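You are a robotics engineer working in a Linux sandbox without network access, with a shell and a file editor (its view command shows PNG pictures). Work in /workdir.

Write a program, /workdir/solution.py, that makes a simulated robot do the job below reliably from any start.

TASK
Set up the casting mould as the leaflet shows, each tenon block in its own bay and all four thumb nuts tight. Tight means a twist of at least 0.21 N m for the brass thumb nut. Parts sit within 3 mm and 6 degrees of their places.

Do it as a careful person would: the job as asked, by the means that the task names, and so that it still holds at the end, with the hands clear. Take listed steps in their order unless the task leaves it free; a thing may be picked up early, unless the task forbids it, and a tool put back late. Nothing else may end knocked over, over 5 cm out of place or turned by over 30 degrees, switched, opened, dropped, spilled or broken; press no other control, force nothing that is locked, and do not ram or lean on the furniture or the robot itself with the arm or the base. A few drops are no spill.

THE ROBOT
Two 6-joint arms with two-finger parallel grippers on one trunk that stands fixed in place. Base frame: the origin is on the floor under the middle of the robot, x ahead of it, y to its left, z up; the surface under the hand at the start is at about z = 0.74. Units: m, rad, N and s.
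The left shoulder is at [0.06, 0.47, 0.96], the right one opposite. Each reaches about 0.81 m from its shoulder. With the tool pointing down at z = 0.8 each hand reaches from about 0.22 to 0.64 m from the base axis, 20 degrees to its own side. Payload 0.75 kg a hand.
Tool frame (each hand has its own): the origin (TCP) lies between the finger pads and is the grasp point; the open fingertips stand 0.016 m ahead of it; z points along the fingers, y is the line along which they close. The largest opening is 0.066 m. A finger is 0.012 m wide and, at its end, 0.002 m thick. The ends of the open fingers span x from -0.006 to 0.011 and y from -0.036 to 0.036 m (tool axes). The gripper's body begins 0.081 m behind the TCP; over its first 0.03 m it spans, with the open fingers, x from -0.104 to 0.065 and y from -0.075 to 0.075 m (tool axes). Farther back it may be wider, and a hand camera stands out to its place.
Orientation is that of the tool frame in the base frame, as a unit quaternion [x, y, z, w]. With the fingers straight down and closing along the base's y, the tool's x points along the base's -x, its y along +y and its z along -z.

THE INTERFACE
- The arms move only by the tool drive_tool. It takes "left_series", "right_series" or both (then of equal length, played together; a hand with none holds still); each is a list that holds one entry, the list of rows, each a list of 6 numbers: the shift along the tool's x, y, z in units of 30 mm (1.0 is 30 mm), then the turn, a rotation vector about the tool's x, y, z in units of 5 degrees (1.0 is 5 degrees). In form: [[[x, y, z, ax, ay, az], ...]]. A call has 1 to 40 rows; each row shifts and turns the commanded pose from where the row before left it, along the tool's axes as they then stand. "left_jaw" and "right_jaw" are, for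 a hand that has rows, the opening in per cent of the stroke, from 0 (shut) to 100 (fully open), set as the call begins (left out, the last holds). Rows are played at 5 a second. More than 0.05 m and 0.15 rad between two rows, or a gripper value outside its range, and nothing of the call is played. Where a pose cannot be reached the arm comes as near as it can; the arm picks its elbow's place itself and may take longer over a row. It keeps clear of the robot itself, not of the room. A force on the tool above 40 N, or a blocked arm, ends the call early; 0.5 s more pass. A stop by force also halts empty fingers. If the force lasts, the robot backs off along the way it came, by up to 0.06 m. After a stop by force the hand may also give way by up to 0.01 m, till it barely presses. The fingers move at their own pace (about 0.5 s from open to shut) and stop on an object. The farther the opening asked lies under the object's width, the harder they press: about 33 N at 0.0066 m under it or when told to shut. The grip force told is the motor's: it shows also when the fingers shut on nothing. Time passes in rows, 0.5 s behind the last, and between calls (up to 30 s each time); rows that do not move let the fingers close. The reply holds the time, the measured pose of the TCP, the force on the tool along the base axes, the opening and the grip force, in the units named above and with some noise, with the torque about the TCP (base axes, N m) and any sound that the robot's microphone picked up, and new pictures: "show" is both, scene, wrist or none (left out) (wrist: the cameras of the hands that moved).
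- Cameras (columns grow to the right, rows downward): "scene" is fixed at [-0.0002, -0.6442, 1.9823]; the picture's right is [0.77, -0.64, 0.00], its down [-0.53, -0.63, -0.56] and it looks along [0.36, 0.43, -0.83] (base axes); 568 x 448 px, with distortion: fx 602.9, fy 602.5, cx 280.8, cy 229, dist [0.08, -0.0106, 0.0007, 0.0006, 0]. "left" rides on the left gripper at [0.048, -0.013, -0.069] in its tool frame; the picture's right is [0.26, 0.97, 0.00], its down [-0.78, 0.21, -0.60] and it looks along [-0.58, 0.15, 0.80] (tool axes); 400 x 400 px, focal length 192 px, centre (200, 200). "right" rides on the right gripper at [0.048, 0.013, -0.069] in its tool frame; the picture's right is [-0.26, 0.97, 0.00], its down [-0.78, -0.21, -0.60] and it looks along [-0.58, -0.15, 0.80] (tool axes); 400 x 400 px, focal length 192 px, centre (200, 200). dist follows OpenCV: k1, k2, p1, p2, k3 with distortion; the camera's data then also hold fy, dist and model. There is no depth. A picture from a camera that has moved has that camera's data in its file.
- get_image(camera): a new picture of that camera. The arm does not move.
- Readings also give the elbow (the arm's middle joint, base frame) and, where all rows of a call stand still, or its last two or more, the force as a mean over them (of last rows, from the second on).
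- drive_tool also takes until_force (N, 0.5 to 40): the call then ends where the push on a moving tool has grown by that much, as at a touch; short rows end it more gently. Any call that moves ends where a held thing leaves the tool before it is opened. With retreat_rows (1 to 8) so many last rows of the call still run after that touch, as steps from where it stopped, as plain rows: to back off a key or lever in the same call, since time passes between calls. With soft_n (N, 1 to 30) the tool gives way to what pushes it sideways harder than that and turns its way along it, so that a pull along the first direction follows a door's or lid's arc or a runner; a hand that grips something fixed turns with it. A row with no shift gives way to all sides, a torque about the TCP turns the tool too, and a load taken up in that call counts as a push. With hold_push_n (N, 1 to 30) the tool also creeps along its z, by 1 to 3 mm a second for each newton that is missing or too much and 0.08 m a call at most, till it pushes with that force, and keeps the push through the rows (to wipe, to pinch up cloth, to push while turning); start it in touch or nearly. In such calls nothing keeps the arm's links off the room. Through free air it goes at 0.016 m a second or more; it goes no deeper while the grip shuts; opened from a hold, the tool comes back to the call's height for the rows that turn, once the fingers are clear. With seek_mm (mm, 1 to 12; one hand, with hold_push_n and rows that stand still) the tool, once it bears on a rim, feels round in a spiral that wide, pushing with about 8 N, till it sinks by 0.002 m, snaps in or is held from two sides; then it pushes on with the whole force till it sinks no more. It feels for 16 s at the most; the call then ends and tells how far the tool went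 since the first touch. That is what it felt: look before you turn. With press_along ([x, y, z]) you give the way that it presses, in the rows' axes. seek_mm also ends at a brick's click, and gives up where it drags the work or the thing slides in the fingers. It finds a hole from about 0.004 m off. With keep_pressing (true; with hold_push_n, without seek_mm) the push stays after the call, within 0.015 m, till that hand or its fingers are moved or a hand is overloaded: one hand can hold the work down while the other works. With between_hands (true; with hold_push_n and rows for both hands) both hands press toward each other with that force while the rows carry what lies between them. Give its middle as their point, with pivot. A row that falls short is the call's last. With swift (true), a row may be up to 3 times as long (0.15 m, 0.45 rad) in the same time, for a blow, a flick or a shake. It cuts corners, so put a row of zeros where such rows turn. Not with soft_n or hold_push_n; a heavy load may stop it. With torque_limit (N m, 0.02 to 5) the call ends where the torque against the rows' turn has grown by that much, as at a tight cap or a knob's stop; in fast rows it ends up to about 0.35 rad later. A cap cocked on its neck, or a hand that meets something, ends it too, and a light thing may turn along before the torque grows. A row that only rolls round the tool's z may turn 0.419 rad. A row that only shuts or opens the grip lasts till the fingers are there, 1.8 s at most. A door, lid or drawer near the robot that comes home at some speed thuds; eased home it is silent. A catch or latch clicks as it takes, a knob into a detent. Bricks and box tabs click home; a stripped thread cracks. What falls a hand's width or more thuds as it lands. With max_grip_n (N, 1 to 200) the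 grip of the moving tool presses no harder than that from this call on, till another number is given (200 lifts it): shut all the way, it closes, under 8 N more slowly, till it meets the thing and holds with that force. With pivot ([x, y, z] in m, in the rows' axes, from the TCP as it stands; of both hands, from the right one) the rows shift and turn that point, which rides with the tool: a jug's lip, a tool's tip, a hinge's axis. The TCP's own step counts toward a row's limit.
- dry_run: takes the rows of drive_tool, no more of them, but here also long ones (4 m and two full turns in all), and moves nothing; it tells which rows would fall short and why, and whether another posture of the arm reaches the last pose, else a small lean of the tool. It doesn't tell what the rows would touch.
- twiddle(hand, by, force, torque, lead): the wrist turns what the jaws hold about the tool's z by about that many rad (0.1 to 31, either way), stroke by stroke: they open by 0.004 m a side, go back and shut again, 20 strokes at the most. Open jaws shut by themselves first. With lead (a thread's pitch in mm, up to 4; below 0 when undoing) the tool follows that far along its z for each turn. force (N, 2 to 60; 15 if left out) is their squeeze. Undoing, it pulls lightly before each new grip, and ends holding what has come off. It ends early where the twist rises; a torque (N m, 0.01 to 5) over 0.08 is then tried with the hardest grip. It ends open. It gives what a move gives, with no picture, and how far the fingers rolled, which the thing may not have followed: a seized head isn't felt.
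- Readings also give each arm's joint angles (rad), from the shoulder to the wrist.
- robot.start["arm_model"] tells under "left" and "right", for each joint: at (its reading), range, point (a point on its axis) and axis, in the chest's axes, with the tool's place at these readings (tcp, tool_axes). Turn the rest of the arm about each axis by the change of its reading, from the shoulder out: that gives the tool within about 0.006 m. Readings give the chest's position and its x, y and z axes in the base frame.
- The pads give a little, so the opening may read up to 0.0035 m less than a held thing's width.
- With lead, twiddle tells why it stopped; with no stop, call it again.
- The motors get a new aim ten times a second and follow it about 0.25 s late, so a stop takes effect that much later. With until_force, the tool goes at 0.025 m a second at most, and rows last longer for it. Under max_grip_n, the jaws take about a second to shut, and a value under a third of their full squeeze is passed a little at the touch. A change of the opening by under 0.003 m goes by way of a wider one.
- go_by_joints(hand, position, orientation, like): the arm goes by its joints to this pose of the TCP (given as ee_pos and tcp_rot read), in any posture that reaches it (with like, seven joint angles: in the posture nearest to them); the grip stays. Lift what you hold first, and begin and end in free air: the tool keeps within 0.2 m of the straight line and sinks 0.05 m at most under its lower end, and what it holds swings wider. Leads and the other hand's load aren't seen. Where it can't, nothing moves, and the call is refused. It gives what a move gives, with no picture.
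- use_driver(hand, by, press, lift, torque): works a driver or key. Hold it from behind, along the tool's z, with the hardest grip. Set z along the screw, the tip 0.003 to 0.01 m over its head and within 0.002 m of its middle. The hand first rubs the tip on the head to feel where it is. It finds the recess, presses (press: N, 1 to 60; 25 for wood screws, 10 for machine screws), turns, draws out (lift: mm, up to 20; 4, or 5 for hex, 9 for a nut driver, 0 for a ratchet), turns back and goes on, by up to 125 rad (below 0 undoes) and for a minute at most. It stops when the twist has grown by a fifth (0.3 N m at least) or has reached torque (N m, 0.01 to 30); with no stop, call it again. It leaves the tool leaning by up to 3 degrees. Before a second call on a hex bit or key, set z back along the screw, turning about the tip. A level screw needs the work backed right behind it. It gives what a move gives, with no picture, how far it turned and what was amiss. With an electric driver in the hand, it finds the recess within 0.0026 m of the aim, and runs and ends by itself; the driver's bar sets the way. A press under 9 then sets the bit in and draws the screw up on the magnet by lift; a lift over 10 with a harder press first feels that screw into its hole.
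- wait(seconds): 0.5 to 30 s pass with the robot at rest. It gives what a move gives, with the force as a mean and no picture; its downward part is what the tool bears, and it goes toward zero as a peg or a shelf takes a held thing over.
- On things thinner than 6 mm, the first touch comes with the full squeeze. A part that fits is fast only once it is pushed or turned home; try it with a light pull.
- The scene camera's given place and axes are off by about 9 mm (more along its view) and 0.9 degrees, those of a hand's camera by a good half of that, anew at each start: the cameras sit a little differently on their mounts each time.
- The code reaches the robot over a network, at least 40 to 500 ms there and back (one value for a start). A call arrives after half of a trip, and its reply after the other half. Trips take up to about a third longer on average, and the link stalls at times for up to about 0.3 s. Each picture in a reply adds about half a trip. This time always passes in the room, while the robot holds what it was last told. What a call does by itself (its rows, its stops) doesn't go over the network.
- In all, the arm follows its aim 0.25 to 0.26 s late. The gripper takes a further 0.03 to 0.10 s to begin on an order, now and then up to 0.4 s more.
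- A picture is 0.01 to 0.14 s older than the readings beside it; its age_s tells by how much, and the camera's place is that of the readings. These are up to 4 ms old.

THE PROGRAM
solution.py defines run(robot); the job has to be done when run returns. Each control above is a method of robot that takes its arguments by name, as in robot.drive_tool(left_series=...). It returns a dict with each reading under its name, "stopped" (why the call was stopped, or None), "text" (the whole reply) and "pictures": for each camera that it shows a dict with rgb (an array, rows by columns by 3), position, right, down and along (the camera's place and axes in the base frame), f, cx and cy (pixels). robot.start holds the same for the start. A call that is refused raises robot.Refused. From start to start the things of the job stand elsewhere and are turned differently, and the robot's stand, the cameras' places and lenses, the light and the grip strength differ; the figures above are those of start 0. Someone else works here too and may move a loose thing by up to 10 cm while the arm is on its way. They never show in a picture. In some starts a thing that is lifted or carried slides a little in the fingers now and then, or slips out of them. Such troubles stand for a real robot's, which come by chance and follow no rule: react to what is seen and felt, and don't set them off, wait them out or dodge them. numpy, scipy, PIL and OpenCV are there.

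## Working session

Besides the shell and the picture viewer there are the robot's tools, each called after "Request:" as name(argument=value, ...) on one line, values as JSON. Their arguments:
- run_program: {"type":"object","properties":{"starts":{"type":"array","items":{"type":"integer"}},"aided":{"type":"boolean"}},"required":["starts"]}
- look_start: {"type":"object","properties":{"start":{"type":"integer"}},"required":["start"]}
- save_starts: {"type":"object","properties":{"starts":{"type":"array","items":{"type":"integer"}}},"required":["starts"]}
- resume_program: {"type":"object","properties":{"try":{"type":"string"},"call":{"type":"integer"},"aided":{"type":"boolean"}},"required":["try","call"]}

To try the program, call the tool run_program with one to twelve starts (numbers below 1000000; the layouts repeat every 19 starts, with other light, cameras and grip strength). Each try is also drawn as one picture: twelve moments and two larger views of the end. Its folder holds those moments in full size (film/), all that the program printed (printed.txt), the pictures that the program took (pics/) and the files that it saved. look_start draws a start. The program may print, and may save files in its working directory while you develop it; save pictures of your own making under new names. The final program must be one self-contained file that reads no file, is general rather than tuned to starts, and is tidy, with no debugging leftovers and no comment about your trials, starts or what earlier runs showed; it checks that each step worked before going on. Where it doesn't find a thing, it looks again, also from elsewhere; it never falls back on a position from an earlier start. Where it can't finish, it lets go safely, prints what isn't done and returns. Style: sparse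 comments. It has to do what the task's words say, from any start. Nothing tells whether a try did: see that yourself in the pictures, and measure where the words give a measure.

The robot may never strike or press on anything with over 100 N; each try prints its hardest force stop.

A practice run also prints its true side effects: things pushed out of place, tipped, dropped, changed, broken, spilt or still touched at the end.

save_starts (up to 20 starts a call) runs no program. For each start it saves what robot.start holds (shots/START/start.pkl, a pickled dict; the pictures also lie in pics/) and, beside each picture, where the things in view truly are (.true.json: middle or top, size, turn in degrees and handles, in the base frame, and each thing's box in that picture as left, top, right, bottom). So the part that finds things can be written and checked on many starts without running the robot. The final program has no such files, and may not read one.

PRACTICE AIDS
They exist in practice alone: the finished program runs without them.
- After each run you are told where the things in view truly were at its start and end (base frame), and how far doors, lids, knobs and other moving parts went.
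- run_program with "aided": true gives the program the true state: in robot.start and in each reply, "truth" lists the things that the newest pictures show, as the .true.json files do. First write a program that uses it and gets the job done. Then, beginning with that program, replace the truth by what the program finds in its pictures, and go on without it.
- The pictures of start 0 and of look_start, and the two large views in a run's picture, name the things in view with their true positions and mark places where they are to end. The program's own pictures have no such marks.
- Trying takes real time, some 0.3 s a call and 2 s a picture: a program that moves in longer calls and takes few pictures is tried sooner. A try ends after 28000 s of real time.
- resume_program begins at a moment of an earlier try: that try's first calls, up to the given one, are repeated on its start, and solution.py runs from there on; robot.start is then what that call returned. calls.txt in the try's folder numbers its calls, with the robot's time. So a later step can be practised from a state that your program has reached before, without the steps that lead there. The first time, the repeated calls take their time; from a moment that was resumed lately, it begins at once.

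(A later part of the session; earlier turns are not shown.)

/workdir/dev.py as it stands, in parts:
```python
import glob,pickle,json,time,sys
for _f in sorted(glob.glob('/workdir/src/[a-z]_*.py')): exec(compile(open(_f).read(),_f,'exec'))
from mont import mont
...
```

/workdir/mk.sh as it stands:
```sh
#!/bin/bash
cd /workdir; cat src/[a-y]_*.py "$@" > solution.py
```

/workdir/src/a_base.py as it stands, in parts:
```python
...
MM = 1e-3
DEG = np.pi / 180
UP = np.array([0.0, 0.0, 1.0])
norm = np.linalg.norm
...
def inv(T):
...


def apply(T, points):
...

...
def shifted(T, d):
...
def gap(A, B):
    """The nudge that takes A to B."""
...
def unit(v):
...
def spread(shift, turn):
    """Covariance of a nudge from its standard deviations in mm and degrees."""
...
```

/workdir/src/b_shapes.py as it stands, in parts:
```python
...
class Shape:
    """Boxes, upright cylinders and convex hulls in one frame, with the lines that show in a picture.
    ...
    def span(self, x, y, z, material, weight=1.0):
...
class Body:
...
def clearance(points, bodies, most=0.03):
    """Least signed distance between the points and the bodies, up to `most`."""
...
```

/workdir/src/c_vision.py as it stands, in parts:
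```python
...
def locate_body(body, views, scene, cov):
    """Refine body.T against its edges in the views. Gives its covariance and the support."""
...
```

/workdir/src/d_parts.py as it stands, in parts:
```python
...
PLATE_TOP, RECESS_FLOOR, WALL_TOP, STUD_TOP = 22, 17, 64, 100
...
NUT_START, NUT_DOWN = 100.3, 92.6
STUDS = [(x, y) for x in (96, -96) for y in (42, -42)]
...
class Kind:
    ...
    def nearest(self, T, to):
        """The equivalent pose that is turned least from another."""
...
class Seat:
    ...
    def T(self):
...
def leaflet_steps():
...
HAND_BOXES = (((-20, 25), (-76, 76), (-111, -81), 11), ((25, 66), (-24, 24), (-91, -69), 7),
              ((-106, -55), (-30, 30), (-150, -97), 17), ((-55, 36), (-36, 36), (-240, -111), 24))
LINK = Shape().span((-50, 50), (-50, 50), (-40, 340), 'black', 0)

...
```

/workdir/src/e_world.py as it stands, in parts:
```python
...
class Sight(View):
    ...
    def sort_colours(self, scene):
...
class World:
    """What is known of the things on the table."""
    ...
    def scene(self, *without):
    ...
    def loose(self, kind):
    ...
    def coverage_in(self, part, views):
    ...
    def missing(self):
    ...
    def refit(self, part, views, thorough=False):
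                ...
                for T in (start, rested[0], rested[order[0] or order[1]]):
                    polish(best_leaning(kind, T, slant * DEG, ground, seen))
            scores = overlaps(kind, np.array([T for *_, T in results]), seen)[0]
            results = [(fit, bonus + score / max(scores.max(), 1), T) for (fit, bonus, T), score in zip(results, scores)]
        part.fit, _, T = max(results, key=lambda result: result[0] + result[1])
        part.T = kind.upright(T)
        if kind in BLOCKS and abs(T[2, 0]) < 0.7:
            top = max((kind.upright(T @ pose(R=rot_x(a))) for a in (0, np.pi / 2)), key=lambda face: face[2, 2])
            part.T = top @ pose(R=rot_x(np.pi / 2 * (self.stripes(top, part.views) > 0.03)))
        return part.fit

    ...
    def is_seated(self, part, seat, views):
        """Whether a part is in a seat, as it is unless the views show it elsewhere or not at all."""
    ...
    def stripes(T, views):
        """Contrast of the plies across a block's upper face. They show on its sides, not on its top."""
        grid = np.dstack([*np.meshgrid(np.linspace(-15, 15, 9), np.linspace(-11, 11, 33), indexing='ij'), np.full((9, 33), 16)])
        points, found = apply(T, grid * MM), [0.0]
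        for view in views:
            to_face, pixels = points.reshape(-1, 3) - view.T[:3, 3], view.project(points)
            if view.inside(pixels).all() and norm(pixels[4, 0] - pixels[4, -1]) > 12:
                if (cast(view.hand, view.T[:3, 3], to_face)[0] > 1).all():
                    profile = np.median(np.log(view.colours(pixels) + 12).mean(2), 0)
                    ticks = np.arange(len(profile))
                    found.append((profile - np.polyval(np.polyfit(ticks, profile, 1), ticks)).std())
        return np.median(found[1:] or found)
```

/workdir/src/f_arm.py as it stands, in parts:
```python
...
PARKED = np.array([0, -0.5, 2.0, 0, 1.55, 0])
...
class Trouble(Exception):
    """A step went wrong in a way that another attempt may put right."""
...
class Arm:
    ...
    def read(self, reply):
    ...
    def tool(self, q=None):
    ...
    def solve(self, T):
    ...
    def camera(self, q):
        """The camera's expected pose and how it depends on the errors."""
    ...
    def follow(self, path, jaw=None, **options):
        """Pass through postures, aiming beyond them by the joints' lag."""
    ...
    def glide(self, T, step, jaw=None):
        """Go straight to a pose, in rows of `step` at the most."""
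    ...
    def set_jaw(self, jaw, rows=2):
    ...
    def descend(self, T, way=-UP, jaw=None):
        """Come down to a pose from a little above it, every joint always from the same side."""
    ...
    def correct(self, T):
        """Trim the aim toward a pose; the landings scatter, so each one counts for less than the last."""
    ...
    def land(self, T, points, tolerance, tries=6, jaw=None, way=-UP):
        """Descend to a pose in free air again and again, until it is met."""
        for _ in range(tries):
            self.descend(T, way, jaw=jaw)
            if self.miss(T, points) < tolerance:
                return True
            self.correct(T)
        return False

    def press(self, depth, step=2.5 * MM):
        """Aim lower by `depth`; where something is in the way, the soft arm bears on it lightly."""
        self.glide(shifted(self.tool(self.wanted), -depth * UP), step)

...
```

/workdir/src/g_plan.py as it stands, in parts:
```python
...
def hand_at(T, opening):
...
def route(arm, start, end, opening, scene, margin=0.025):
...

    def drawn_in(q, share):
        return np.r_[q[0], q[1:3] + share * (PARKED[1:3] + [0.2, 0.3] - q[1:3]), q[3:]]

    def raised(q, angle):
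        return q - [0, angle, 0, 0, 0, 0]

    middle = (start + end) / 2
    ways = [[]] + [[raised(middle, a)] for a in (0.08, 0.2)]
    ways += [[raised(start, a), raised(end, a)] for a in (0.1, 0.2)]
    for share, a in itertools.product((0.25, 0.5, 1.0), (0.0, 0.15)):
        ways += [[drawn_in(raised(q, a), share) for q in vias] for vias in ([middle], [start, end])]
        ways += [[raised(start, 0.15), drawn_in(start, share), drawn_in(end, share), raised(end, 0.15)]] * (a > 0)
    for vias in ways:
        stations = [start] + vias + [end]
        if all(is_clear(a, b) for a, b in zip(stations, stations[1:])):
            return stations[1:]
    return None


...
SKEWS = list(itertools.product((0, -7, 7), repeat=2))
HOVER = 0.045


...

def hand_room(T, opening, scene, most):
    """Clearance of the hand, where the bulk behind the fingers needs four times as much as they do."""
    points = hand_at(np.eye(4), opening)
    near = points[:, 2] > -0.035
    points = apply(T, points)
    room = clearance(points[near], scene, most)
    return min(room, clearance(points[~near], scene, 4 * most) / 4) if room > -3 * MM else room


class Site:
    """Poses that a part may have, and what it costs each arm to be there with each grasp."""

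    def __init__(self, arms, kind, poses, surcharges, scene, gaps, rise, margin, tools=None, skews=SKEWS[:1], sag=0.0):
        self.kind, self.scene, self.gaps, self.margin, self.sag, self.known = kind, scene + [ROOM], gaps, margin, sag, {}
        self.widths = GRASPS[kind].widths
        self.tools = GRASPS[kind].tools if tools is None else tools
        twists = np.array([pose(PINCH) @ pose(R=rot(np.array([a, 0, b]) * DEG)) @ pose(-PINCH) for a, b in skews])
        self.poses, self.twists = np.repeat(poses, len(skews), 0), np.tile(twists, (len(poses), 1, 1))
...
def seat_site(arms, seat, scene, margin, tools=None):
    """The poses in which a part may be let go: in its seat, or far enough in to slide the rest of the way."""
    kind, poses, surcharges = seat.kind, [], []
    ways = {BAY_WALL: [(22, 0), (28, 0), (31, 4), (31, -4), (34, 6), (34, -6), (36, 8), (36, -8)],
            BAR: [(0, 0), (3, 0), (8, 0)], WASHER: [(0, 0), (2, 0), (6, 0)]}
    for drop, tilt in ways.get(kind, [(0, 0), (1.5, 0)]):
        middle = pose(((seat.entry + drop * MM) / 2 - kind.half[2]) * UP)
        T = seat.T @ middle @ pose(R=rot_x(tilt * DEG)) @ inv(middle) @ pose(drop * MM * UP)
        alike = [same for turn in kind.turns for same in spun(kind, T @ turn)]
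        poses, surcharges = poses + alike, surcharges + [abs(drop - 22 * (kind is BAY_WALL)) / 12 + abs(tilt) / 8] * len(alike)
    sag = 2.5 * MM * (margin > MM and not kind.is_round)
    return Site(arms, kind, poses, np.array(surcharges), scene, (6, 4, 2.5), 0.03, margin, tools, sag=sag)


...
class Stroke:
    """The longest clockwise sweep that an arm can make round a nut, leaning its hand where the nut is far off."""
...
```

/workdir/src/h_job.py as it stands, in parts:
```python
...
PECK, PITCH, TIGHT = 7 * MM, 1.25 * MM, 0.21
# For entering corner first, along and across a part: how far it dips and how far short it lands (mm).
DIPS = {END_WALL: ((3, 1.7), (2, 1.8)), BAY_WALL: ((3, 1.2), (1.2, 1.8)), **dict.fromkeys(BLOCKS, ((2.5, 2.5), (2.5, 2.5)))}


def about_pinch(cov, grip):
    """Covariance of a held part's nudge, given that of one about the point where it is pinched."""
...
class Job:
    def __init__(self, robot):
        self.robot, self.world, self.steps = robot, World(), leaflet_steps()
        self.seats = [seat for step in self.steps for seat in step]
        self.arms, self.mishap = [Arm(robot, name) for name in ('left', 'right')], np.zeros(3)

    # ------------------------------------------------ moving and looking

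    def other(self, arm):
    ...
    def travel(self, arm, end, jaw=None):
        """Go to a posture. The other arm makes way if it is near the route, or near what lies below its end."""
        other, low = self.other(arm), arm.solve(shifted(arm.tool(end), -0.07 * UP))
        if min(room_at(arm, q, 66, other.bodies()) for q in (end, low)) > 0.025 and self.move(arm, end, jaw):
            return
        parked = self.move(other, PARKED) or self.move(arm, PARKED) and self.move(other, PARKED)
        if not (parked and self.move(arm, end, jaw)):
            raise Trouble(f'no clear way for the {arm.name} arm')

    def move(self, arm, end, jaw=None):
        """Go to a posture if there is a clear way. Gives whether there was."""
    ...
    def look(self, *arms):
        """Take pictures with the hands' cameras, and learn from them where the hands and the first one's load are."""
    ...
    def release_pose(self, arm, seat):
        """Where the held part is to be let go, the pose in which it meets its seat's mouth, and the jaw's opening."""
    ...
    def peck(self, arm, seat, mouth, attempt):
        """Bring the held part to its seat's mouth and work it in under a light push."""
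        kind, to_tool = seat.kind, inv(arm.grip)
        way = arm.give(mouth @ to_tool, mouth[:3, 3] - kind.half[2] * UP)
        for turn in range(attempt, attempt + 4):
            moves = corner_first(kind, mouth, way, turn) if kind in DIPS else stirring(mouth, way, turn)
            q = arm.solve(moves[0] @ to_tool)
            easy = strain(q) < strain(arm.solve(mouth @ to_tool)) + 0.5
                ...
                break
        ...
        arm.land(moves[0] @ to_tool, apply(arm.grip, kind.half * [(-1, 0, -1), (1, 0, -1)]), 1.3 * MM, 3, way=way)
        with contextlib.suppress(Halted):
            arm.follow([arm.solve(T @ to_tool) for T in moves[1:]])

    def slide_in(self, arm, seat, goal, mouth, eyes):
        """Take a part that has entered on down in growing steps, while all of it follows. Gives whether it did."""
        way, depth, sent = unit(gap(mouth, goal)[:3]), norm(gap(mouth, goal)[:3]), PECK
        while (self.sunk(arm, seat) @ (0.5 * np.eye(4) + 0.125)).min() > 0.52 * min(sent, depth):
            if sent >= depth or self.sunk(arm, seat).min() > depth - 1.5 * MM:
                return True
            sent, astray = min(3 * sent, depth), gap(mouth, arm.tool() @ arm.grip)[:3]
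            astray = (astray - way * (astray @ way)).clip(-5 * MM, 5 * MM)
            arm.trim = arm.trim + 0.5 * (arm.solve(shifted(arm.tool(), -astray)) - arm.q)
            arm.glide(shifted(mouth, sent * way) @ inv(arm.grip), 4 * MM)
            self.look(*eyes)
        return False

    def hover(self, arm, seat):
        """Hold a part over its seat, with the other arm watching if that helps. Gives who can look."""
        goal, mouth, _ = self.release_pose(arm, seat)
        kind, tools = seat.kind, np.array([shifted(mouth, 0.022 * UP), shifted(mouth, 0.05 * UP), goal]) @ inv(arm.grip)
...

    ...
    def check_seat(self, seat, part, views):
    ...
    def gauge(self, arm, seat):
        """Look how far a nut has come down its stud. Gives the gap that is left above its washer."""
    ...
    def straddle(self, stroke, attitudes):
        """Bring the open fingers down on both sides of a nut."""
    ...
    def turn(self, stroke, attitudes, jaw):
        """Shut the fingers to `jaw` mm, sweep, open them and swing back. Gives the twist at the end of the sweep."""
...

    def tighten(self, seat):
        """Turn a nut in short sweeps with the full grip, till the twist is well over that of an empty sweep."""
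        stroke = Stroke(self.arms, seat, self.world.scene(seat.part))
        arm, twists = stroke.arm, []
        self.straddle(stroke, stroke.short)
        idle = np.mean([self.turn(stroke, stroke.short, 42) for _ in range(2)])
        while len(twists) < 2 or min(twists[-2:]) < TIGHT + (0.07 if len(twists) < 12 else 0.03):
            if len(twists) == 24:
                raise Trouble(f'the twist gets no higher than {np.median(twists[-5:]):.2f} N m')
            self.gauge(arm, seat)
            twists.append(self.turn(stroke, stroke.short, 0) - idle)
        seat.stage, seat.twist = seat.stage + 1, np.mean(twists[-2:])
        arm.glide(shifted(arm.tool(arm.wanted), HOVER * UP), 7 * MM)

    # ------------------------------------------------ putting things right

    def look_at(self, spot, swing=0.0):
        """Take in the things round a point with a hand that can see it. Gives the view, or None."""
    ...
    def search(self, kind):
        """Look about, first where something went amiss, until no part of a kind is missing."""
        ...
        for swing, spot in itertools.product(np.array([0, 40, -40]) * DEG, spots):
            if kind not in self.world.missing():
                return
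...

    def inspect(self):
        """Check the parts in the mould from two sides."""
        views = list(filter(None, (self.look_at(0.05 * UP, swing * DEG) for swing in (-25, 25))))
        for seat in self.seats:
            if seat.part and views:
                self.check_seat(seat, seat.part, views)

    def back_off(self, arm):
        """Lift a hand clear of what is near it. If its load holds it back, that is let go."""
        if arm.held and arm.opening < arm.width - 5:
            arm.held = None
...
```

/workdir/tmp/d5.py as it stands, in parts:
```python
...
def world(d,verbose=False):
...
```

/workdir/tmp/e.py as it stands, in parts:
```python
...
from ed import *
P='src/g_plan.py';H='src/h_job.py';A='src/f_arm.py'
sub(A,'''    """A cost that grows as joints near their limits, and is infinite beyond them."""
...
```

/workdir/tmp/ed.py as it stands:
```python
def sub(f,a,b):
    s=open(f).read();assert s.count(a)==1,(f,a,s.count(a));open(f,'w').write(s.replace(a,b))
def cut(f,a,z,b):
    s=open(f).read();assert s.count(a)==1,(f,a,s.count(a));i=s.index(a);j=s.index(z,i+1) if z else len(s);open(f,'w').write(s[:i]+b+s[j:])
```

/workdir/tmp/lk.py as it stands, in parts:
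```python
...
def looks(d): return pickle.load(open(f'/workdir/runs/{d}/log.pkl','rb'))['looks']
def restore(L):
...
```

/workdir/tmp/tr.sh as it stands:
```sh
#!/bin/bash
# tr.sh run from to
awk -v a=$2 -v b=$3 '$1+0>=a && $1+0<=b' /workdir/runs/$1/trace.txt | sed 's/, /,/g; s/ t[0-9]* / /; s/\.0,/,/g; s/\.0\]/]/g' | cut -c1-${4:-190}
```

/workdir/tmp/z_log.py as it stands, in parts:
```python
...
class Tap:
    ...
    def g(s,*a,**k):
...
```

```bash
cd /workdir; cat > tmp/e1.py <<'E'
from ed import *
D,E,F,G,H=('/workdir/src/'+n for n in ('d_parts.py','e_world.py','f_arm.py','g_plan.py','h_job.py'))
# hand model
sub(D,"((-106, -55), (-30, 30), (-150, -97), 17)","((-106, -20), (-30, 30), (-150, -94), 17)")
sub(D,"LINK = Shape()","""HAND_BULK = Shape()
for *spans, _ in HAND_BOXES:
    HAND_BULK.span(*spans, 'black', 0)
LINK = Shape()""")
cut(G,"def hand_room(","class Site:",'''def hand_room(T, opening, scene, most):
    """Clearance of the hand, where the bulk behind the fingers needs four times as much as they do."""
    points = hand_at(np.eye(4), opening)
    near = points[:, 2] > -0.035
    points = apply(T, points)
    room = clearance(points[near], scene, most)
    if room > -3 * MM:
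        stud_tops = clearance(apply(PLATE.T, STUD_TOPS), [Body(HAND_BULK, T)], 4 * abs(most) + 3 * MM) - 3 * MM
        bulk = clearance(points[~near], scene, min(stud_tops, 4 * abs(most)))
        room = min(room, bulk, bulk / 4)
    return room


''')
sub(G,"HOVER = 0.045\n","STUD_TOPS = np.array([(x, y, STUD_TOP - down) for x, y in STUDS for down in (2, 12, 22)]) * MM\nHOVER = 0.045\n")
# route
sub(G,"for a in (0.08, 0.2)]\n    ways += [[raised(start, a), raised(end, a)] for a in (0.1, 0.2)]","for a in (0.08, 0.2, 0.35)]\n    ways += [[raised(start, a), raised(end, a)] for a in (0.1, 0.2, 0.35)]")
sub(G,"itertools.product((0.25, 0.5, 1.0), (0.0, 0.15))","itertools.product((0.25, 0.5, 1.0), (0.0, 0.15, 0.4))")
sub(G,"[[raised(start, 0.15), drawn_in(start, share), drawn_in(end, share), raised(end, 0.15)]]","[[raised(start, a), drawn_in(start, share), drawn_in(end, share), raised(end, a)]]")
sub(H,"if not (parked and self.move(arm, end, jaw)):","if not (parked and (self.move(arm, end, jaw) or self.move(arm, PARKED) and self.move(arm, end, jaw))):")
# stripes
sub(E,"np.polyfit(ticks, profile, 1)","np.polyfit(ticks, profile, 4)")
sub(E,"part.views) > 0.03)","part.views) > 0.06)")
# land
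cut(F,"        for _ in range(tries):\n            self.descend","    def press(",'''        for k in range(tries):
            self.descend(T, way, jaw=jaw)
            miss = self.miss(T, points)
            if miss < tolerance:
                return
            if miss > max(17 - 5 * k, 7) * MM:
                raise Trouble(f'something is in the way of the {self.name} hand')
            self.correct(T)

''')
E
cd tmp; python3 e1.py; cat d6.py; sed -n 1,40p sn.py
```

```text
from sn import *
np.set_printoptions(suppress=True,linewidth=200,precision=2)
for run,c in (('027_start27',46),('027_start21',63)):
    job=restore_job(run,c);seat=job.seats[0];plan,part=job.choose(seat);arm=plan.arm
    arm.q=arm.wanted=arm.solve(shifted(plan.tool,HOVER*UP));job.world.parts.remove(part);arm.held=part;arm.width=arm.opening=plan.width;arm.grip=inv(plan.tool)@part.T
    goal,mouth,_=job.release_pose(arm,seat);end=arm.solve(shifted(mouth,0.022*UP)@inv(arm.grip))
    print(arm.q,end);sc=job.world.scene()
    print([room_at(arm,q,44,sc)*1e3 for q in (arm.q,end)])
    print([(round(room_at(arm,q,44,sc)*1e3),(arm.tool(q)[:3,3]*1e3).round().tolist()) for q in ramp(arm.q,end,0.04)])
    print(route(arm,arm.q,end,44,sc+job.other(arm).bodies()),route(arm,arm.q,end,44,sc),route(arm,arm.q,PARKED,44,sc),route(arm,PARKED,end,44,sc))
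import sys;sys.path.insert(0,'/workdir/tmp')
from rp import *
def restore_job(run,call=None):
    S=pickle.load(open(f'/workdir/runs/{run}/snaps.pkl','rb'));S=pickle.loads(S[call or max(S)])
    class R: start={**S['start'],'pictures':S['cams']}
    job=Job(R);PLATE.T[:]=S.get('plate',np.eye(4));LEAFLET.T,ROOM.T=S['leaflet'],S['room']
    def up(d):
        p=Part(KINDS[d['kind']],d['T']);p.__dict__.update({k:v for k,v in d.items() if k!='kind'});return p
    job.world.parts=P=[up(d) for d in S['parts']]
    for s,(d,k) in zip(job.seats,S['seats']):
        if k is not None: s.place=d['place'];s.part=P[k];P[k].seat=s
    for a,d in zip(job.arms,S['arms']): a.__dict__.update(d);a.held=d['held'] and up(d['held'])
    return job
```

```bash
cd /workdir/tmp; export OPENBLAS_NUM_THREADS=1; python3 - <<'E'
from ed import *
sub('/workdir/src/g_plan.py',"4 * abs(most) + 3 * MM) - 3 * MM","4 * abs(most) + 4 * MM) - 3 * MM")
E
python3 d6.py 2>&1 | cut -c1-300 | grep -v '^\[(' ; python3 pk.py '027_*' 'bay wall' | tr '|' '\n' | grep -v X | sed 's/.*y/y/' | awk '{print $1,$2}' | tr '\n' ' '; echo; tmp=1; ./tr.sh 027_start31 268 330 170
```

```text
[-0.82  0.53  1.9  -0.97  0.78 -1.02] [-0.93  0.84  1.29  1.19  0.73 -1.65]
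[np.float64(27.77411565131047), np.float64(18.635756520957468)]
None [array([-0.82,  0.03,  2.  , -0.97,  0.78, -1.02]), array([-0.93,  0.26,  1.54,  1.19,  0.73, -1.65]), array([-0.93,  0.84,  1.29,  1.19,  0.73, -1.65])] [array([ 0.  , -0.5 ,  2.  ,  0.  ,  1.55,  0.  ])] [array([-0.93,  0.84,  1.29,  1.19,  0.73, -1.65])]
[-0.96  0.7   1.62  0.31  1.61  0.42] [-0.68  0.6   1.66  0.86  0.53 -1.49]
[np.float64(11.153463839185267), np.float64(16.51023917321228)]
[array([-0.96,  0.34,  1.79,  0.31,  1.61,  0.42]), array([-0.68,  0.27,  1.82,  0.86,  0.53, -1.49]), array([-0.68,  0.6 ,  1.66,  0.86,  0.53, -1.49])] [array([-0.96,  0.34,  1.79,  0.31,  1.61,  0.42]), array([-0.68,  0.27,  1.82,  0.86,  0.53, -1.49]), array([-0.68,  0.6 ,  1.66,  0.86,  0.53, -
y2.8 d11/12>19 y-0.1 d5/6>12 y-1.4 d5/7>9 y-1.3 d11/11>18 y0.0 d6/7>8 y0.1 d3/6>4 y-0.2 d6/6>15 y5.2 d6/7>14 y3.7 d6/6>16 y2.8 d6/6>16 y-0.9 d6/6>12 y-0.8 d9/10>15 y-1.2 d5/6>16 y0.3 d5/6>14 y-1.8 d6/8>16 y-0.3 d6/7>18 y5.3 d16/18>25 y5.2 d8/11>19 y4.5 d7/9>17 y3.2 d8/9>16 y1.5 d11/12>17 y0.7 d9/10>20 y0.5 d6/8>14 y0.4 d10/10>16 y-0.4 d8/8>17 y0.0 d5/6>15 y4.5 d7/9>19 y4.9 d10/18>31 y2.9 d6/8>18 y3.5 d6/8>17 y4.3 d8/10>19 y2.2 d8/9>15 y2.3 d9/12>16 y2.1 d10/10>16 y0.9 d8/8>18 y0.6 d8/9>12 y-0.1 d8/10>11 y-1.7 d9/10>19 y-3.0 d6/7>17 y5.9 d7/8>17 
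270  look#68 cam [0.65,0.43] dr [1,0.1] pl [0.3,-0.3,-0.3]
270  SEATED bay wall at (-23,0) mm on the plate [0.7,0.53][0.77,0.57] 
270 SNAP bay wall at (-69,0) mm on the plate
270 plan bay wall [-53,255,21] tilt0 left c0.1 lean0 [-0,0,7] direct
272  look#70 cam [0.48] dr [0.3] pl [-0.1,0.8,-0.2]
272  confirm True fit0.57 [-0,0.4,-0][0.1,-0,0.2]
274  land [1.6,0.7]
278  look#71 cam [0] dr [0] pl [-0.1,0.8,-0.2] held[0.31,0.29,0.3][0.37,0.36,0.37] [-0,0.9,-0.6][-0.4,0.2,0.3] at [-52.8,257.3,64.8] w9.3
278  taken [1.1,0.9,-0.2][-0.4,0.4,0.3]
278 insert bay wall at (-69,0) mm on the plate
281  watch 2 [-264,-71,205]
283  look#72 cam [0.64,0.44] dr [1.6,0.2] pl [1.1,0.7,0.3] held[0.47,0.47,0.47][0.51,0.52,0.52] [-2,0.2,0.2][0.3,-0.6,0] at [-69.3,-3.3,105.1] w9.3
283   sunk [-21.5,-21.6,-20.7,-20.8]
283   slots [-67.8,0.3] 0.29 ['[0,0,0][0,0,-0]','[0.1,-0.2,-0][-0.1,-0,0]']
286  land [2.1,1.6,1.1]
287   peck 1 [0.6,2.4,-7.9][0.1,-0.1,-0.2]
289  look#74 cam [0.54,0.44] dr [0.4,0.3] pl [1.3,0.8,0.4] held[0.56,0.56,0.56][0.61,0.61,0.61] [1.8,0.1,-0.1][-0.2,0.2,-0.2] at [-69.1,6.7,76.5] w9.3
289   sunk [8,8.1,6.9,7]
292  look#76 cam [0.61,0.46] dr [1.9,0.3] pl [1.5,0.8,0.3] held[0.57,0.59,0.6][0.63,0.65,0.65] [-2.2,0,0.6][0.2,-0.1,0.2] at [-66.3,-3.3,67.4] w9.3
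292   in [16,16.1,17.1,17.2]
297  look#78 cam [0.64,0.47] dr [1.9,0.2] pl [1.5,0.4,0.3]
297  SEATED bay wall at (-69,0) mm on the plate [0.67,0.56][0.75,0.61] 
297 SNAP clamp bar at (0,42) mm on the plate
297 plan clamp bar [-200,-17,-6] tilt0 left c0.1 lean10 [0,-0,1] direct
300  look#80 cam [0.5] dr [0.2] pl [1.5,0.4,0.3]
300  confirm True fit0.68 [0.1,-0.2,0.2][-0.2,-0,-0]
303  land [2.1,1.4,1.1]
307  look#81 cam [0.44] dr [0.2] pl [1.5,0.4,0.3] held[0.67,0.67,0.67][0.76,0.75,0.75] [-0.1,1.3,-0.4][0.1,-0.5,-0.1] at [-201,-11.9,33.9] w23.6
307  taken [0.8,1.3,-0.5][0.1,-0.7,-0.1]
307 insert clamp bar at (0,42) mm on the plate
309  watch 2 [-32,-188,257]
311  look#82 cam [0,0.56] dr [1.5,0.2] pl [-0,-0.3,-0.2] held[0.49,0.49,0.49][0.51,0.51,0.51] [-1.1,-0.1,-0.2][-0.2,0.3,-0.2] at [3.3,41.8,126.6] w23.6
311   sunk [-19.8,-19.5,-21.7,-21.4]
314  land [2.6,1.4,1.6]
315   peck 1 [-2.9,0.5,-9.6][-0.3,-0.5,-0.5]
317  look#84 cam [0.47,0.58] dr [0.2,0.1] pl [-0.2,-0.1,-0.2] held[0.5,0.5,0.5][0.51,0.52,0.52] [0.2,-0.1,-0][-0.4,0.1,-0] at [-1.6,42.8,96.4] w23.6
317   sunk [8.6,8.6,10.6,10.6]
320  look#86 cam [0.5,0.56] dr [0.1,0.1] pl [-0.2,-0.2,-0.2] held[0.44,0.45,0.45][0.46,0.47,0.46] [0.4,-0,-0.2][-0,-0,0] at [-1.8,42.5,84] w23.6
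323  look#88 cam [0.52,0.56] dr [0.2,0.2] pl [-0.1,-0.1,-0.2] held[0.44,0.44,0.44][0.45,0.45,0.45] [0.1,-0,-0.1][0,0,0] at [-0.3,40.7,72.4] w23.6
323   in [33.7,33.6,33.7,33.6]
328  look#90 cam [0.6,0.56] dr [0.2,0.2] pl [-0.1,-0.2,-0.2]
328  SEATED clamp bar at (0,42) mm on the plate [0.52,0.52][0.57,0.57] 
328 SNAP clamp bar at (0,-42) mm on the plate
328 plan clamp bar [15,-149,16] tilt0 right c1.5 lean40 [-15,-0,3] direct
330  look#92 cam [0.31] dr [0.2] pl [-0.1,-0.2,-0.2]
330  confirm True fit0.49 [0.1,-1.7,-0.1][-0,-0.1,0.8]
```

```bash
cd /workdir/tmp; cat > e2.py <<'E'
from ed import *
D,E,F,G,H=('/workdir/src/'+n for n in ('d_parts.py','e_world.py','f_arm.py','g_plan.py','h_job.py'))
sub(G,"[(22, 0), (28, 0), (31, 4),","[(29, 0), (31, 4),")
sub(G,"abs(drop - 22 * (kind is BAY_WALL))","abs(drop - 29 * (kind is BAY_WALL))")
sub(H,"**dict.fromkeys(BLOCKS, ((2.5, 2.5), (2.5, 2.5)))}\n","""**dict.fromkeys(BLOCKS, ((2.5, 2.5), (2.5, 2.5)))}
# How far a round part is moved along the line of sight, on which it is seen worst, from one attempt to the next (mm).
GROPING = (0, 0, 0, 2.5, -2.5, 5, 1, -5, 3.5, -1, -3.5, 0, 2, -2)
""")
sub(H,"for name in ('left', 'right')], np.zeros(3)\n","""for name in ('left', 'right')], np.zeros(3)
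        self.sway, self.searches = collections.defaultdict(float), collections.Counter()
""")
sub(H,"""        with contextlib.suppress(Halted):
            arm.follow([arm.solve(T @ to_tool) for T in moves[1:]])
""","""        sway = self.sway[arm] * PLATE.T[:3, 1] * (kind is BAY_WALL)
        with contextlib.suppress(Halted):
            arm.follow([arm.solve(shifted(T, -min(k / 6, 1) * sway) @ to_tool) for k, T in enumerate(moves)][1:])

    def hang_in(self, arm, seat, goal, mouth, eyes):
        \"\"\"Whether a bay wall hangs in both its slots. Shoved along them, it leans on one and may have left the other.\"\"\"
        for push in (5 * MM, 0):
            sunk, astray = self.sunk(arm, seat), gap(mouth, arm.tool() @ arm.grip)[:3] @ PLATE.T[:3, 1]
            if push and sunk.max() > 3 * MM:
                self.sway[arm] = np.clip(self.sway[arm] + 0.5 * np.clip(astray, -4 * MM, 4 * MM), -4 * MM, 4 * MM)
            if sunk.min() < 3 * MM or abs(astray) > 3.5 * MM:
                break
            if sunk.min() > min(6.5 * MM, mouth[2, 3] - goal[2, 3] - 1.5 * MM):
                return True
            if push:
                arm.press(push)
                self.look(*eyes)
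        return False
""")
cut(H,"        way, depth, sent = unit(gap(mouth, goal)","    def hover(",'''        way, depth, sent = unit(gap(mouth, goal)[:3]), norm(gap(mouth, goal)[:3]), PECK
        least = (1.5 if seat.kind.is_round else 3.6) * MM if depth > PECK or seat.kind.is_round else 0.52 * depth
        while (self.sunk(arm, seat) @ (0.5 * np.eye(4) + 0.125)).min() > least:
            if sent > max(depth, PECK) or self.sunk(arm, seat).min() > depth - 1.5 * MM or depth < PECK and not seat.kind.is_round:
                return True
            sent, astray = min(3 * sent, depth + 4 * MM * (seat.kind is NUT) + 1e-6), gap(mouth, arm.tool() @ arm.grip)[:3]
            astray = (astray - way * (astray @ way)).clip(-5 * MM, 5 * MM)
            arm.trim = arm.trim + 0.5 * (arm.solve(shifted(arm.tool(), -astray)) - arm.q)
            arm.glide(shifted(mouth, sent * way) @ inv(arm.grip), 4 * MM)
            self.look(*eyes)
            least = 0.52 * min(sent, depth)
        return False

''')
E
echo
```

```text
(no output)
```

```bash
cd /workdir/tmp; python3 - <<'E'
s=open('e2.py').read()
i=s.index('cut(H,"        way, depth, sent')
s=s[:i]+r'''cut(H,"    def slide_in(","    def hover(",'''+"'''"+r'''    def slide_in(self, arm, seat, goal, mouth, eyes):
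        """Take a part that has entered on down in steps, while all of it follows. Gives whether it did."""
        kind, way, depth = seat.kind, unit(gap(mouth, goal)[:3]), norm(gap(mouth, goal)[:3])
        least = 1.5 * MM if kind.is_round else 0.52 * min(PECK, depth)
        for sent in {BAR: [0.021, depth], WASHER: [0.014, depth], NUT: [depth + 4 * MM]}.get(kind, []) + [None]:
            sunk, astray = self.sunk(arm, seat), gap(mouth, arm.tool() @ arm.grip)[:3] * [1, 1, 0]
            if (sunk.min() + sunk.mean()) / 2 < least or norm(astray) > 8 * MM:
                return False
            if sent is None or sunk.min() > depth - 1.5 * MM:
                return True
            arm.trim = arm.trim + 0.5 * (arm.solve(shifted(arm.tool(), -astray.clip(-5 * MM, 5 * MM))) - arm.q)
            arm.glide(shifted(mouth, sent * way) @ inv(arm.grip), 4 * MM)
            self.look(*eyes)
            least = 0.52 * min(sent, depth)

'''+"''')"+r'''
sub(H,"""            goal, mouth, opening = self.release_pose(arm, seat)
            off =""","""            goal, mouth, opening = self.release_pose(arm, seat)
            if seat.kind.is_round:
                outward = unit((mouth[:3, 3] - arm.camera(arm.q)[0][:3, 3]) * [1, 1, 0])
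                goal, mouth = (shifted(T, GROPING[attempt] * MM * outward) for T in (goal, mouth))
            off =""")
sub(H,"for attempt in range(14):","for attempt in range(len(GROPING)):")
sub(H,"            if self.slide_in(arm, seat, goal, mouth, eyes):","            if (self.hang_in if seat.kind is BAY_WALL else self.slide_in)(arm, seat, goal, mouth, eyes):")
sub(H,"""                self.check_seat(seat, part, self.look(*eyes))
                return
""","""                views = self.look(*eyes)
                self.check_seat(seat, part, views)
                for end in self.steps[1] * (seat.kind is BAY_WALL):
                    self.check_seat(end, end.part, views)
                return
""")
cut(H,"        part, views = seat.part, self.look(arm)\n","        return seat.place[2, 3] - NUT_DOWN","""        part, views, found = seat.part, self.look(arm), []
        for lower in (0, 1.5 * MM):
            part.T = shifted(seat.T, -lower * UP)
            found.append((locate_body(part, views, self.world.scene(), spread((0.3, 0.3, 1.5), 0.2))[1], part.T))
        fit, part.T = max(found, key=lambda entry: entry[0])
        if fit < 0.25 and self.world.coverage_in(part, views) < 0.5:
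            raise Trouble('the nut does not show on its stud')
        if fit > 0.2:
            seat.place[2, 3] = part.T[2, 3]
""")
cut(H,"    def tighten(","    # ------------------------------------------------ putting things right",'''+"'''"+r'''    def tighten(self, seat):
        """Turn a nut in short sweeps with the full grip, till the twist is ample or the nut goes no farther."""
        stroke = Stroke(self.arms, seat, self.world.scene(seat.part))
        arm, twists, gaps = stroke.arm, [], []
        self.straddle(stroke, stroke.short)
        idle = np.mean([self.turn(stroke, stroke.short, 42) for _ in range(2)])
        while len(twists) < 2 or min(twists[-2:]) < TIGHT + 0.08:
            gaps.append(self.gauge(arm, seat))
            if len(gaps) > (14 if seat.stage == 1 else 8) and np.mean(gaps[-9:-6]) - np.mean(gaps[-3:]) < 0.25 * MM:
                break
            if len(gaps) > 30:
                raise Trouble('the nut does not get tight')
            twists.append(self.turn(stroke, stroke.short, 0) - idle)
        seat.stage, seat.twist = seat.stage + 1, np.mean(sorted(twists)[-2:])
        arm.glide(shifted(arm.tool(arm.wanted), HOVER * UP), 7 * MM)

'''+"''')"+r'''
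cut(H,"    def search(","            known = list(",'''+"'''"+r'''    def search(self, kind, reach=9.0):
        """Look about within `reach` of where something went amiss, until no part of a kind is missing."""
        spots = [np.array([x, y, 0]) * MM for x in (-190, 0, 190) for y in (-480, -320, -160, 0, 160, 320)]
        spots = sorted([self.mishap] + spots, key=lambda spot: norm(spot - self.mishap))
        for swing, spot in itertools.product(np.array([0, 40, -40]) * DEG, spots):
            if kind not in self.world.missing():
                return
            if norm((spot - self.mishap)[:2]) > reach:
                continue
'''+"''')"+r'''
sub(H,"""        if not self.world.loose(seat.kind):
            self.search(seat.kind)
""","""        if not self.world.loose(seat.kind) and self.searches[seat.kind] < 2:
            self.search(seat.kind)
            self.searches[seat.kind] += not self.world.loose(seat.kind)
""")
cut(H,"    def inspect(","    def back_off(",'''+"'''"+r'''    def inspect(self):
        """Check, from two sides, the parts in the mould that nothing holds in yet."""
        blocks, ends, bays, bars, _, nuts = self.steps
        seats = [seat for step, cover in ((blocks, bays), (ends + bays, bars)) if not any(seat.part for seat in cover) for seat in step]
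        seats = [seat for seat in seats + nuts if seat.part and not seat.stage]
        views = [self.look_at(0.05 * UP, swing * DEG) for swing in (-25, 25) if seats]
        for seat in seats * any(views):
            self.check_seat(seat, seat.part, list(filter(None, views)))

'''+"''')"+r'''
sub(H,"""        if not arm.held and arm.opening < 5:
            arm.set_jaw(12)
""","""        if not arm.held and (arm.opening < 5 or arm.reply[f'{arm.name}_grip_force'] > 5):
            arm.set_jaw(arm.opening + 12)
""")
sub(H,"""        if any(seat.part for seat in self.seats):
            self.inspect()
        for kind in self.world.missing():
            self.search(kind)
""","""        self.inspect()
        for kind in self.world.missing() * self.dropped:
            self.search(kind, 0.15)
""")
'''
s=s.replace("self.world.missing() * self.dropped","self.world.missing()")
open('e2.py','w').write(s)
E
python3 e2.py; cd ..; ./mk.sh; python3 -c "import solution"; cat tmp/rp.py | head -40; grep -n "does not show" runs/027_start28/trace.txt;  tmp/tr.sh 027_start28 0 2000 200 | grep -B8 "does not show"
```

```text
import sys;sys.path.insert(0,'/workdir/tmp')
from c4 import *
def load(d):
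    D=pickle.load(open(f'/workdir/runs/{d}/log.pkl','rb'))
    for e in D['log']:
        for p in e[2].get('pictures',{}).values():
            if 'png' in p: p['rgb']=cv2.imdecode(p.pop('png'),1)
    return D
class Replay:
    class Refused(Exception): pass
    def __init__(s,D): s.log=D['log'];s.start=D['start'];s.i=0
    def __getattr__(s,n):
        def f(**k):
            e=s.log[s.i];s.i+=1
            assert e[0]==n,(s.i,e[0],n)
            return e[2]
        return f
def unpack(d):
    v=Sight(dict(rgb=cv2.imdecode(d['png'],1),f=d['focus'][0],fy=d['focus'][1],cx=d['centre'][0]+.5,cy=d['centre'][1]+.5,dist=d['dist'],right=[1,0,0],down=[0,1,0],along=[0,0,1],position=[0,0,0]))
    v.T=d['T'];v.q=d['q'];v.opening=d['opening'];v.hand=[Body(fingers(d['opening']),d['hand'][0])] if d['hand'] else []
    if d.get('other') is not None:
        h=fingers(d['other'])
        for *sp,_ in HAND_BOXES: h.span(*(np.array(sp)+[-6,6]),'black',0)
        v.hand+=[Body(h,d['hand'][1]),Body(LINK,d['hand'][2]),Body(LINK,d['hand'][3])]
    return v
441:665 t1511 TROUBLE the nut does not show on its stud
652   gap 3.3 [-0.1,0.7]
654   turn 8 26 tw0.30 Mz0.19 F[-20,8,5] w28.6 g16 end [-0.2,-0.6,1.1] back [0.8,-0,-0]
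656   turn 8 26 tw0.20 Mz0.11 F[-17,8,4] w28.4 g20 end [-0.2,-0.4,0.3] back [-0,-0.4,-0.5]
658   turn 8 26 tw0.21 Mz0.10 F[-21,10,5] w28.7 g17 end [-0.5,0.1,0] back [1.6,0.1,0.9]
660   turn 8 26 tw0.19 Mz0.09 F[-16,5,4] w28.6 g16 end [-0.7,-0.8,0.9] back [0.1,0.1,-0.7]
662   turn 8 26 tw0.30 Mz0.18 F[-22,11,5] w28.6 g16 end [-0.8,-0.3,-0.6] back [-0.3,-0.9,0.4]
664   turn 8 26 tw0.18 Mz0.09 F[-18,8,6] w28.5 g19 end [-0.6,-0.4,0.6] back [0.1,1.6,0.3]
665  look#191 cam [0.53] dr [0.6] pl [-1.8,1.1,0.6]
665 TROUBLE the nut does not show on its stud
```

```bash
cd /workdir/tmp; export OPENBLAS_NUM_THREADS=1; cat > h3.py <<'E'
from lk import *
import glob,re
def world(L):
    v,parts,held=restore(L);W=World();W.parts=parts;return v,W
L=looks('027_start28')[191];v,W=world(L);v.sort_colours(W.scene())
nuts=[p for p,(k,T,s) in zip(W.parts,L['parts']) if s and p.kind is NUT];p=min(nuts,key=lambda p:norm(p.T[:3,3]-L['tool'][:3,3]));T0=p.T.copy()
for lo in (0,1.5,3):
    p.T=shifted(T0,-lo*MM*UP);f=locate_body(p,[v],W.scene(),spread((0.3,0.3,1.5),0.2))[1];print(lo,f,(p.T[:3,3]-T0[:3,3])*1e3,W.coverage_in(p,[v]))
for d in sorted(glob.glob('/workdir/runs/027_*')):
    Ls=looks(d.split('/')[-1]);T=open(d+'/trace.txt').read().split('\n');out=[]
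    for a,b in zip(T,T[1:]):
        if 'SEATED bay' in b and 'look#' in a:
            n=int(re.search(r'look#(\d+)',a)[1]);k=len(eval(re.search(r'cam (\[.*?\])',a)[1]))
            V=[world(Ls[n+i])[0] for i in range(k)];W=world(Ls[n])[1]
            for v in V: v.sort_colours(W.scene())
            r=''
            for seat in leaflet_steps()[1]:
                c=[p for p in W.parts if p.kind is END_WALL and norm(p.T[:3,3]-seat.T[:3,3])<0.005]
                if not c: continue
                ok=W.is_seated(c[0],seat,V);g=gap(seat.T,END_WALL.nearest(c[0].T,seat.T))
                r+=('+%.1f'%(norm(apply(END_WALL.nearest(c[0].T,seat.T),END_WALL.rim)-apply(seat.T,END_WALL.rim),axis=1).max()*1e3) if ok else ' NO%s%s f%.2f '%((g[:3]*1e3).round(),(g[3:]/DEG).round(),c[0].fit));c[0].T=seat.T
            out.append('#%d%s'%(n,r))
    print(d[-2:],' '.join(out))
E
python3 h3.py
```

```text
0 0.23058173873781157 [-0.042  0.135 -1.432] 0.632757721183884
1.5 0.2250881631061068 [-0.023  0.063 -1.487] 0.6236481212514963
3 0.22657121409031553 [-0.013  0.067 -1.531] 0.6232472599664839
20 #45+0.3+0.9 #55+0.7+0.3 #65+0.4+0.3 #81 NO[ 0. -4.  5.][ 3.  2. -1.] f0.34  NO[ 1.  3. -1.][-2.  0.  0.] f0.62  #92 NO[-1. -4.  6.][ 4.  1. -1.] f0.27  NO[ 1.  5. -1.][-3.  0.  0.] f0.53  #103 NO[ 0. -4.  5.][2. 0. 0.] f0.33  NO[-1.  5.  3.][-3. -1. -1.] f0.40  #115 NO[ 1. -6.  4.][ 2. -0.  1.] f0.31  NO[  5.  22. -10.][90.  1.  1.] f0.36  #125 NO[ -2. -40. -32.][-92.  -8.   7.] f0.34  NO[ -1.  21. -11.][90. -0.  0.] f0.53  #133 #141
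21 
22 #45+0.5+0.3 #55+0.7+0.7 #65+0.4+0.6 #75+0.4+0.9
23 #93+0.7+0.5 #117+0.7+0.3 #130+0.7+0.6 #140+1.1+0.4
24 
25 #57+0.6+0.6 #67+0.9+1.0 #77+0.8+0.6 #87+0.7+0.9
26 #59+0.7+1.0 #69+0.5+0.6 #79+0.6+0.6 #89+0.9+0.3
27 
28 #54+0.5+0.8 #64+0.7+0.3 #74+0.6+1.1 #88+0.6+0.6
29 #53+0.7+0.9 #63+0.8+0.4 #77+0.5+0.9 #91+0.7+0.7
30 #88+0.8+0.9 #98+0.6+0.1 #112+0.9+0.3 #122+0.8+0.3
31 #48 NO[  1. -26. -14.][-85.  -2.   0.] f0.37 +0.3 #58 NO[ -3. -28. -12.][90.  2.  2.] f0.16 +0.2 #68 NO[ -3. -29. -14.][-84.   0.   2.] f0.27 +0.2 #78 NO[ -4. -31. -15.][-81.  -0.   0.] f0.29 +0.3 #116+0.5
```

```bash
cd /workdir/tmp; export OPENBLAS_NUM_THREADS=1; ./tr.sh 027_start20 255 305 200 | grep -v "land\|confirm"; python3 lk.py 027_start20 71 72 73 74 76 78
```

```text
258  look#65 cam [0.58,0.46] dr [0.7,0.3] pl [-0.3,-0.2,-0]
258  SEATED bay wall at (-23,0) mm on the plate [0.79,0.54][0.85,0.57] 
258 SNAP bay wall at (-69,0) mm on the plate
258 plan bay wall [-8,255,21] tilt0 left c0.2 lean10 [0,-0,7] direct
260  look#67 cam [0.48] dr [0.2] pl [-0.2,0.4,-0]
267  look#68 cam [0.63] dr [0.2] pl [-0.2,0.4,-0] held[0.42,0.41,0.52][0.46,0.46,0.56] [-0.6,-0.2,-5.6][-1.3,3.7,-0.7] at [-10.5,259.1,69.8] w8.9
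267  taken [0.6,-0.2,-5.2][-1.3,3.5,-0.7]
267 insert bay wall at (-69,0) mm on the plate
270  watch 2 [-267,-61,201]
272  look#69 cam [0.57,0.47] dr [1.2,0.2] pl [0.8,-0.4,-0.1] held[0.45,0.44,0.44][0.42,0.41,0.42] [-0.6,-0,0.1][-0.1,0.3,0] at [-69.3,-2.8,103.2] w8.9
272   sunk [-18.3,-18.2,-20.2,-20.1]
272   slots [-68.2,-0.3] -0.09 ['[0.1,-0.1,0][-0,0,0.1]','[-0,0,-0][-0.1,-0,-0]']
276   peck 1 [0.1,0.7,-8.7][-0.2,0.3,0.5]
278  look#71 cam [0.43,0.46] dr [1.8,0.2] pl [1.3,-0.3,-0.1] held[0.46,0.44,0.44][0.43,0.42,0.42] [0.2,0.1,-0.2][0.1,-1.4,-0.7] at [-69.3,1.1,76.1] w8.9
278   sunk [5.8,5.7,10,9.9]
281  look#73 cam [0.36,0.46] dr [1.4,0.1] pl [1.3,-0.2,0] held[0.36,0.45,0.46][0.35,0.44,0.45] [-0.5,0.1,-0.2][0,-8.7,0.1] at [-69.2,-2.2,69.3] w8.9
284  look#75 cam [0.57,0.47] dr [1.8,0.1] pl [1.4,-0.1,0.1] held[0.41,0.41,0.41][0.41,0.41,0.41] [-1,-0.1,-0.9][-0.1,-1.6,0.4] at [-74.1,-1.1,99.9] w8.9
284   slots [-67.9,-0.2] 0.10 ['[-0.2,-0.4,-0][0.1,-0,0.1]','[-0.2,0.4,-0][-0.2,-0,-0.1]']
288   peck 2 [0.2,4.4,-14.3][0.5,0.4,0]
290  look#77 cam [0.43,0.48] dr [1.7,0.3] pl [1.5,-0.1,0.1] held[0.48,0.48,0.49][0.51,0.51,0.52] [0.3,-0.2,-0.2][0.1,2.1,0.3] at [-70.1,4.8,70.3] w8.9
290   sunk [17.5,17.5,9.8,9.7]
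293  look#79 cam [0.41,0.45] dr [1.5,0.4] pl [1,0,0.1] held[0.48,0.5,0.52][0.51,0.52,0.54] [0.5,0.9,6.4][-0.4,-0.8,-0.6] at [-69.2,0.3,53] w8.9
293   in [30.9,30.9,31.1,31]
298  look#81 cam [0.57,0.48] dr [1.3,0.3] pl [1.3,0.2,0.2]
298  NOT SEATED bay wall at (-69,0) mm on the plate [0.44,0.74][0.52,0.82] [-0.6,1.6,3.5][-3.1,-2.2,-0.7] fit0.74
298 SNAP bay wall at (-69,0) mm on the plate
298 plan bay wall [-68,2,46] tilt4 left c0.3 lean13 [-12,0,7] direct
300  look#83 cam [0.57] dr [0.3] pl [-0,0.3,-0.1]
300 plan bay wall [-69,9,61] tilt12 left c0.2 lean12 [0,-0,7] direct
303  look#84 cam [0.58] dr [0.2] pl [-0.1,0.4,-0]
```

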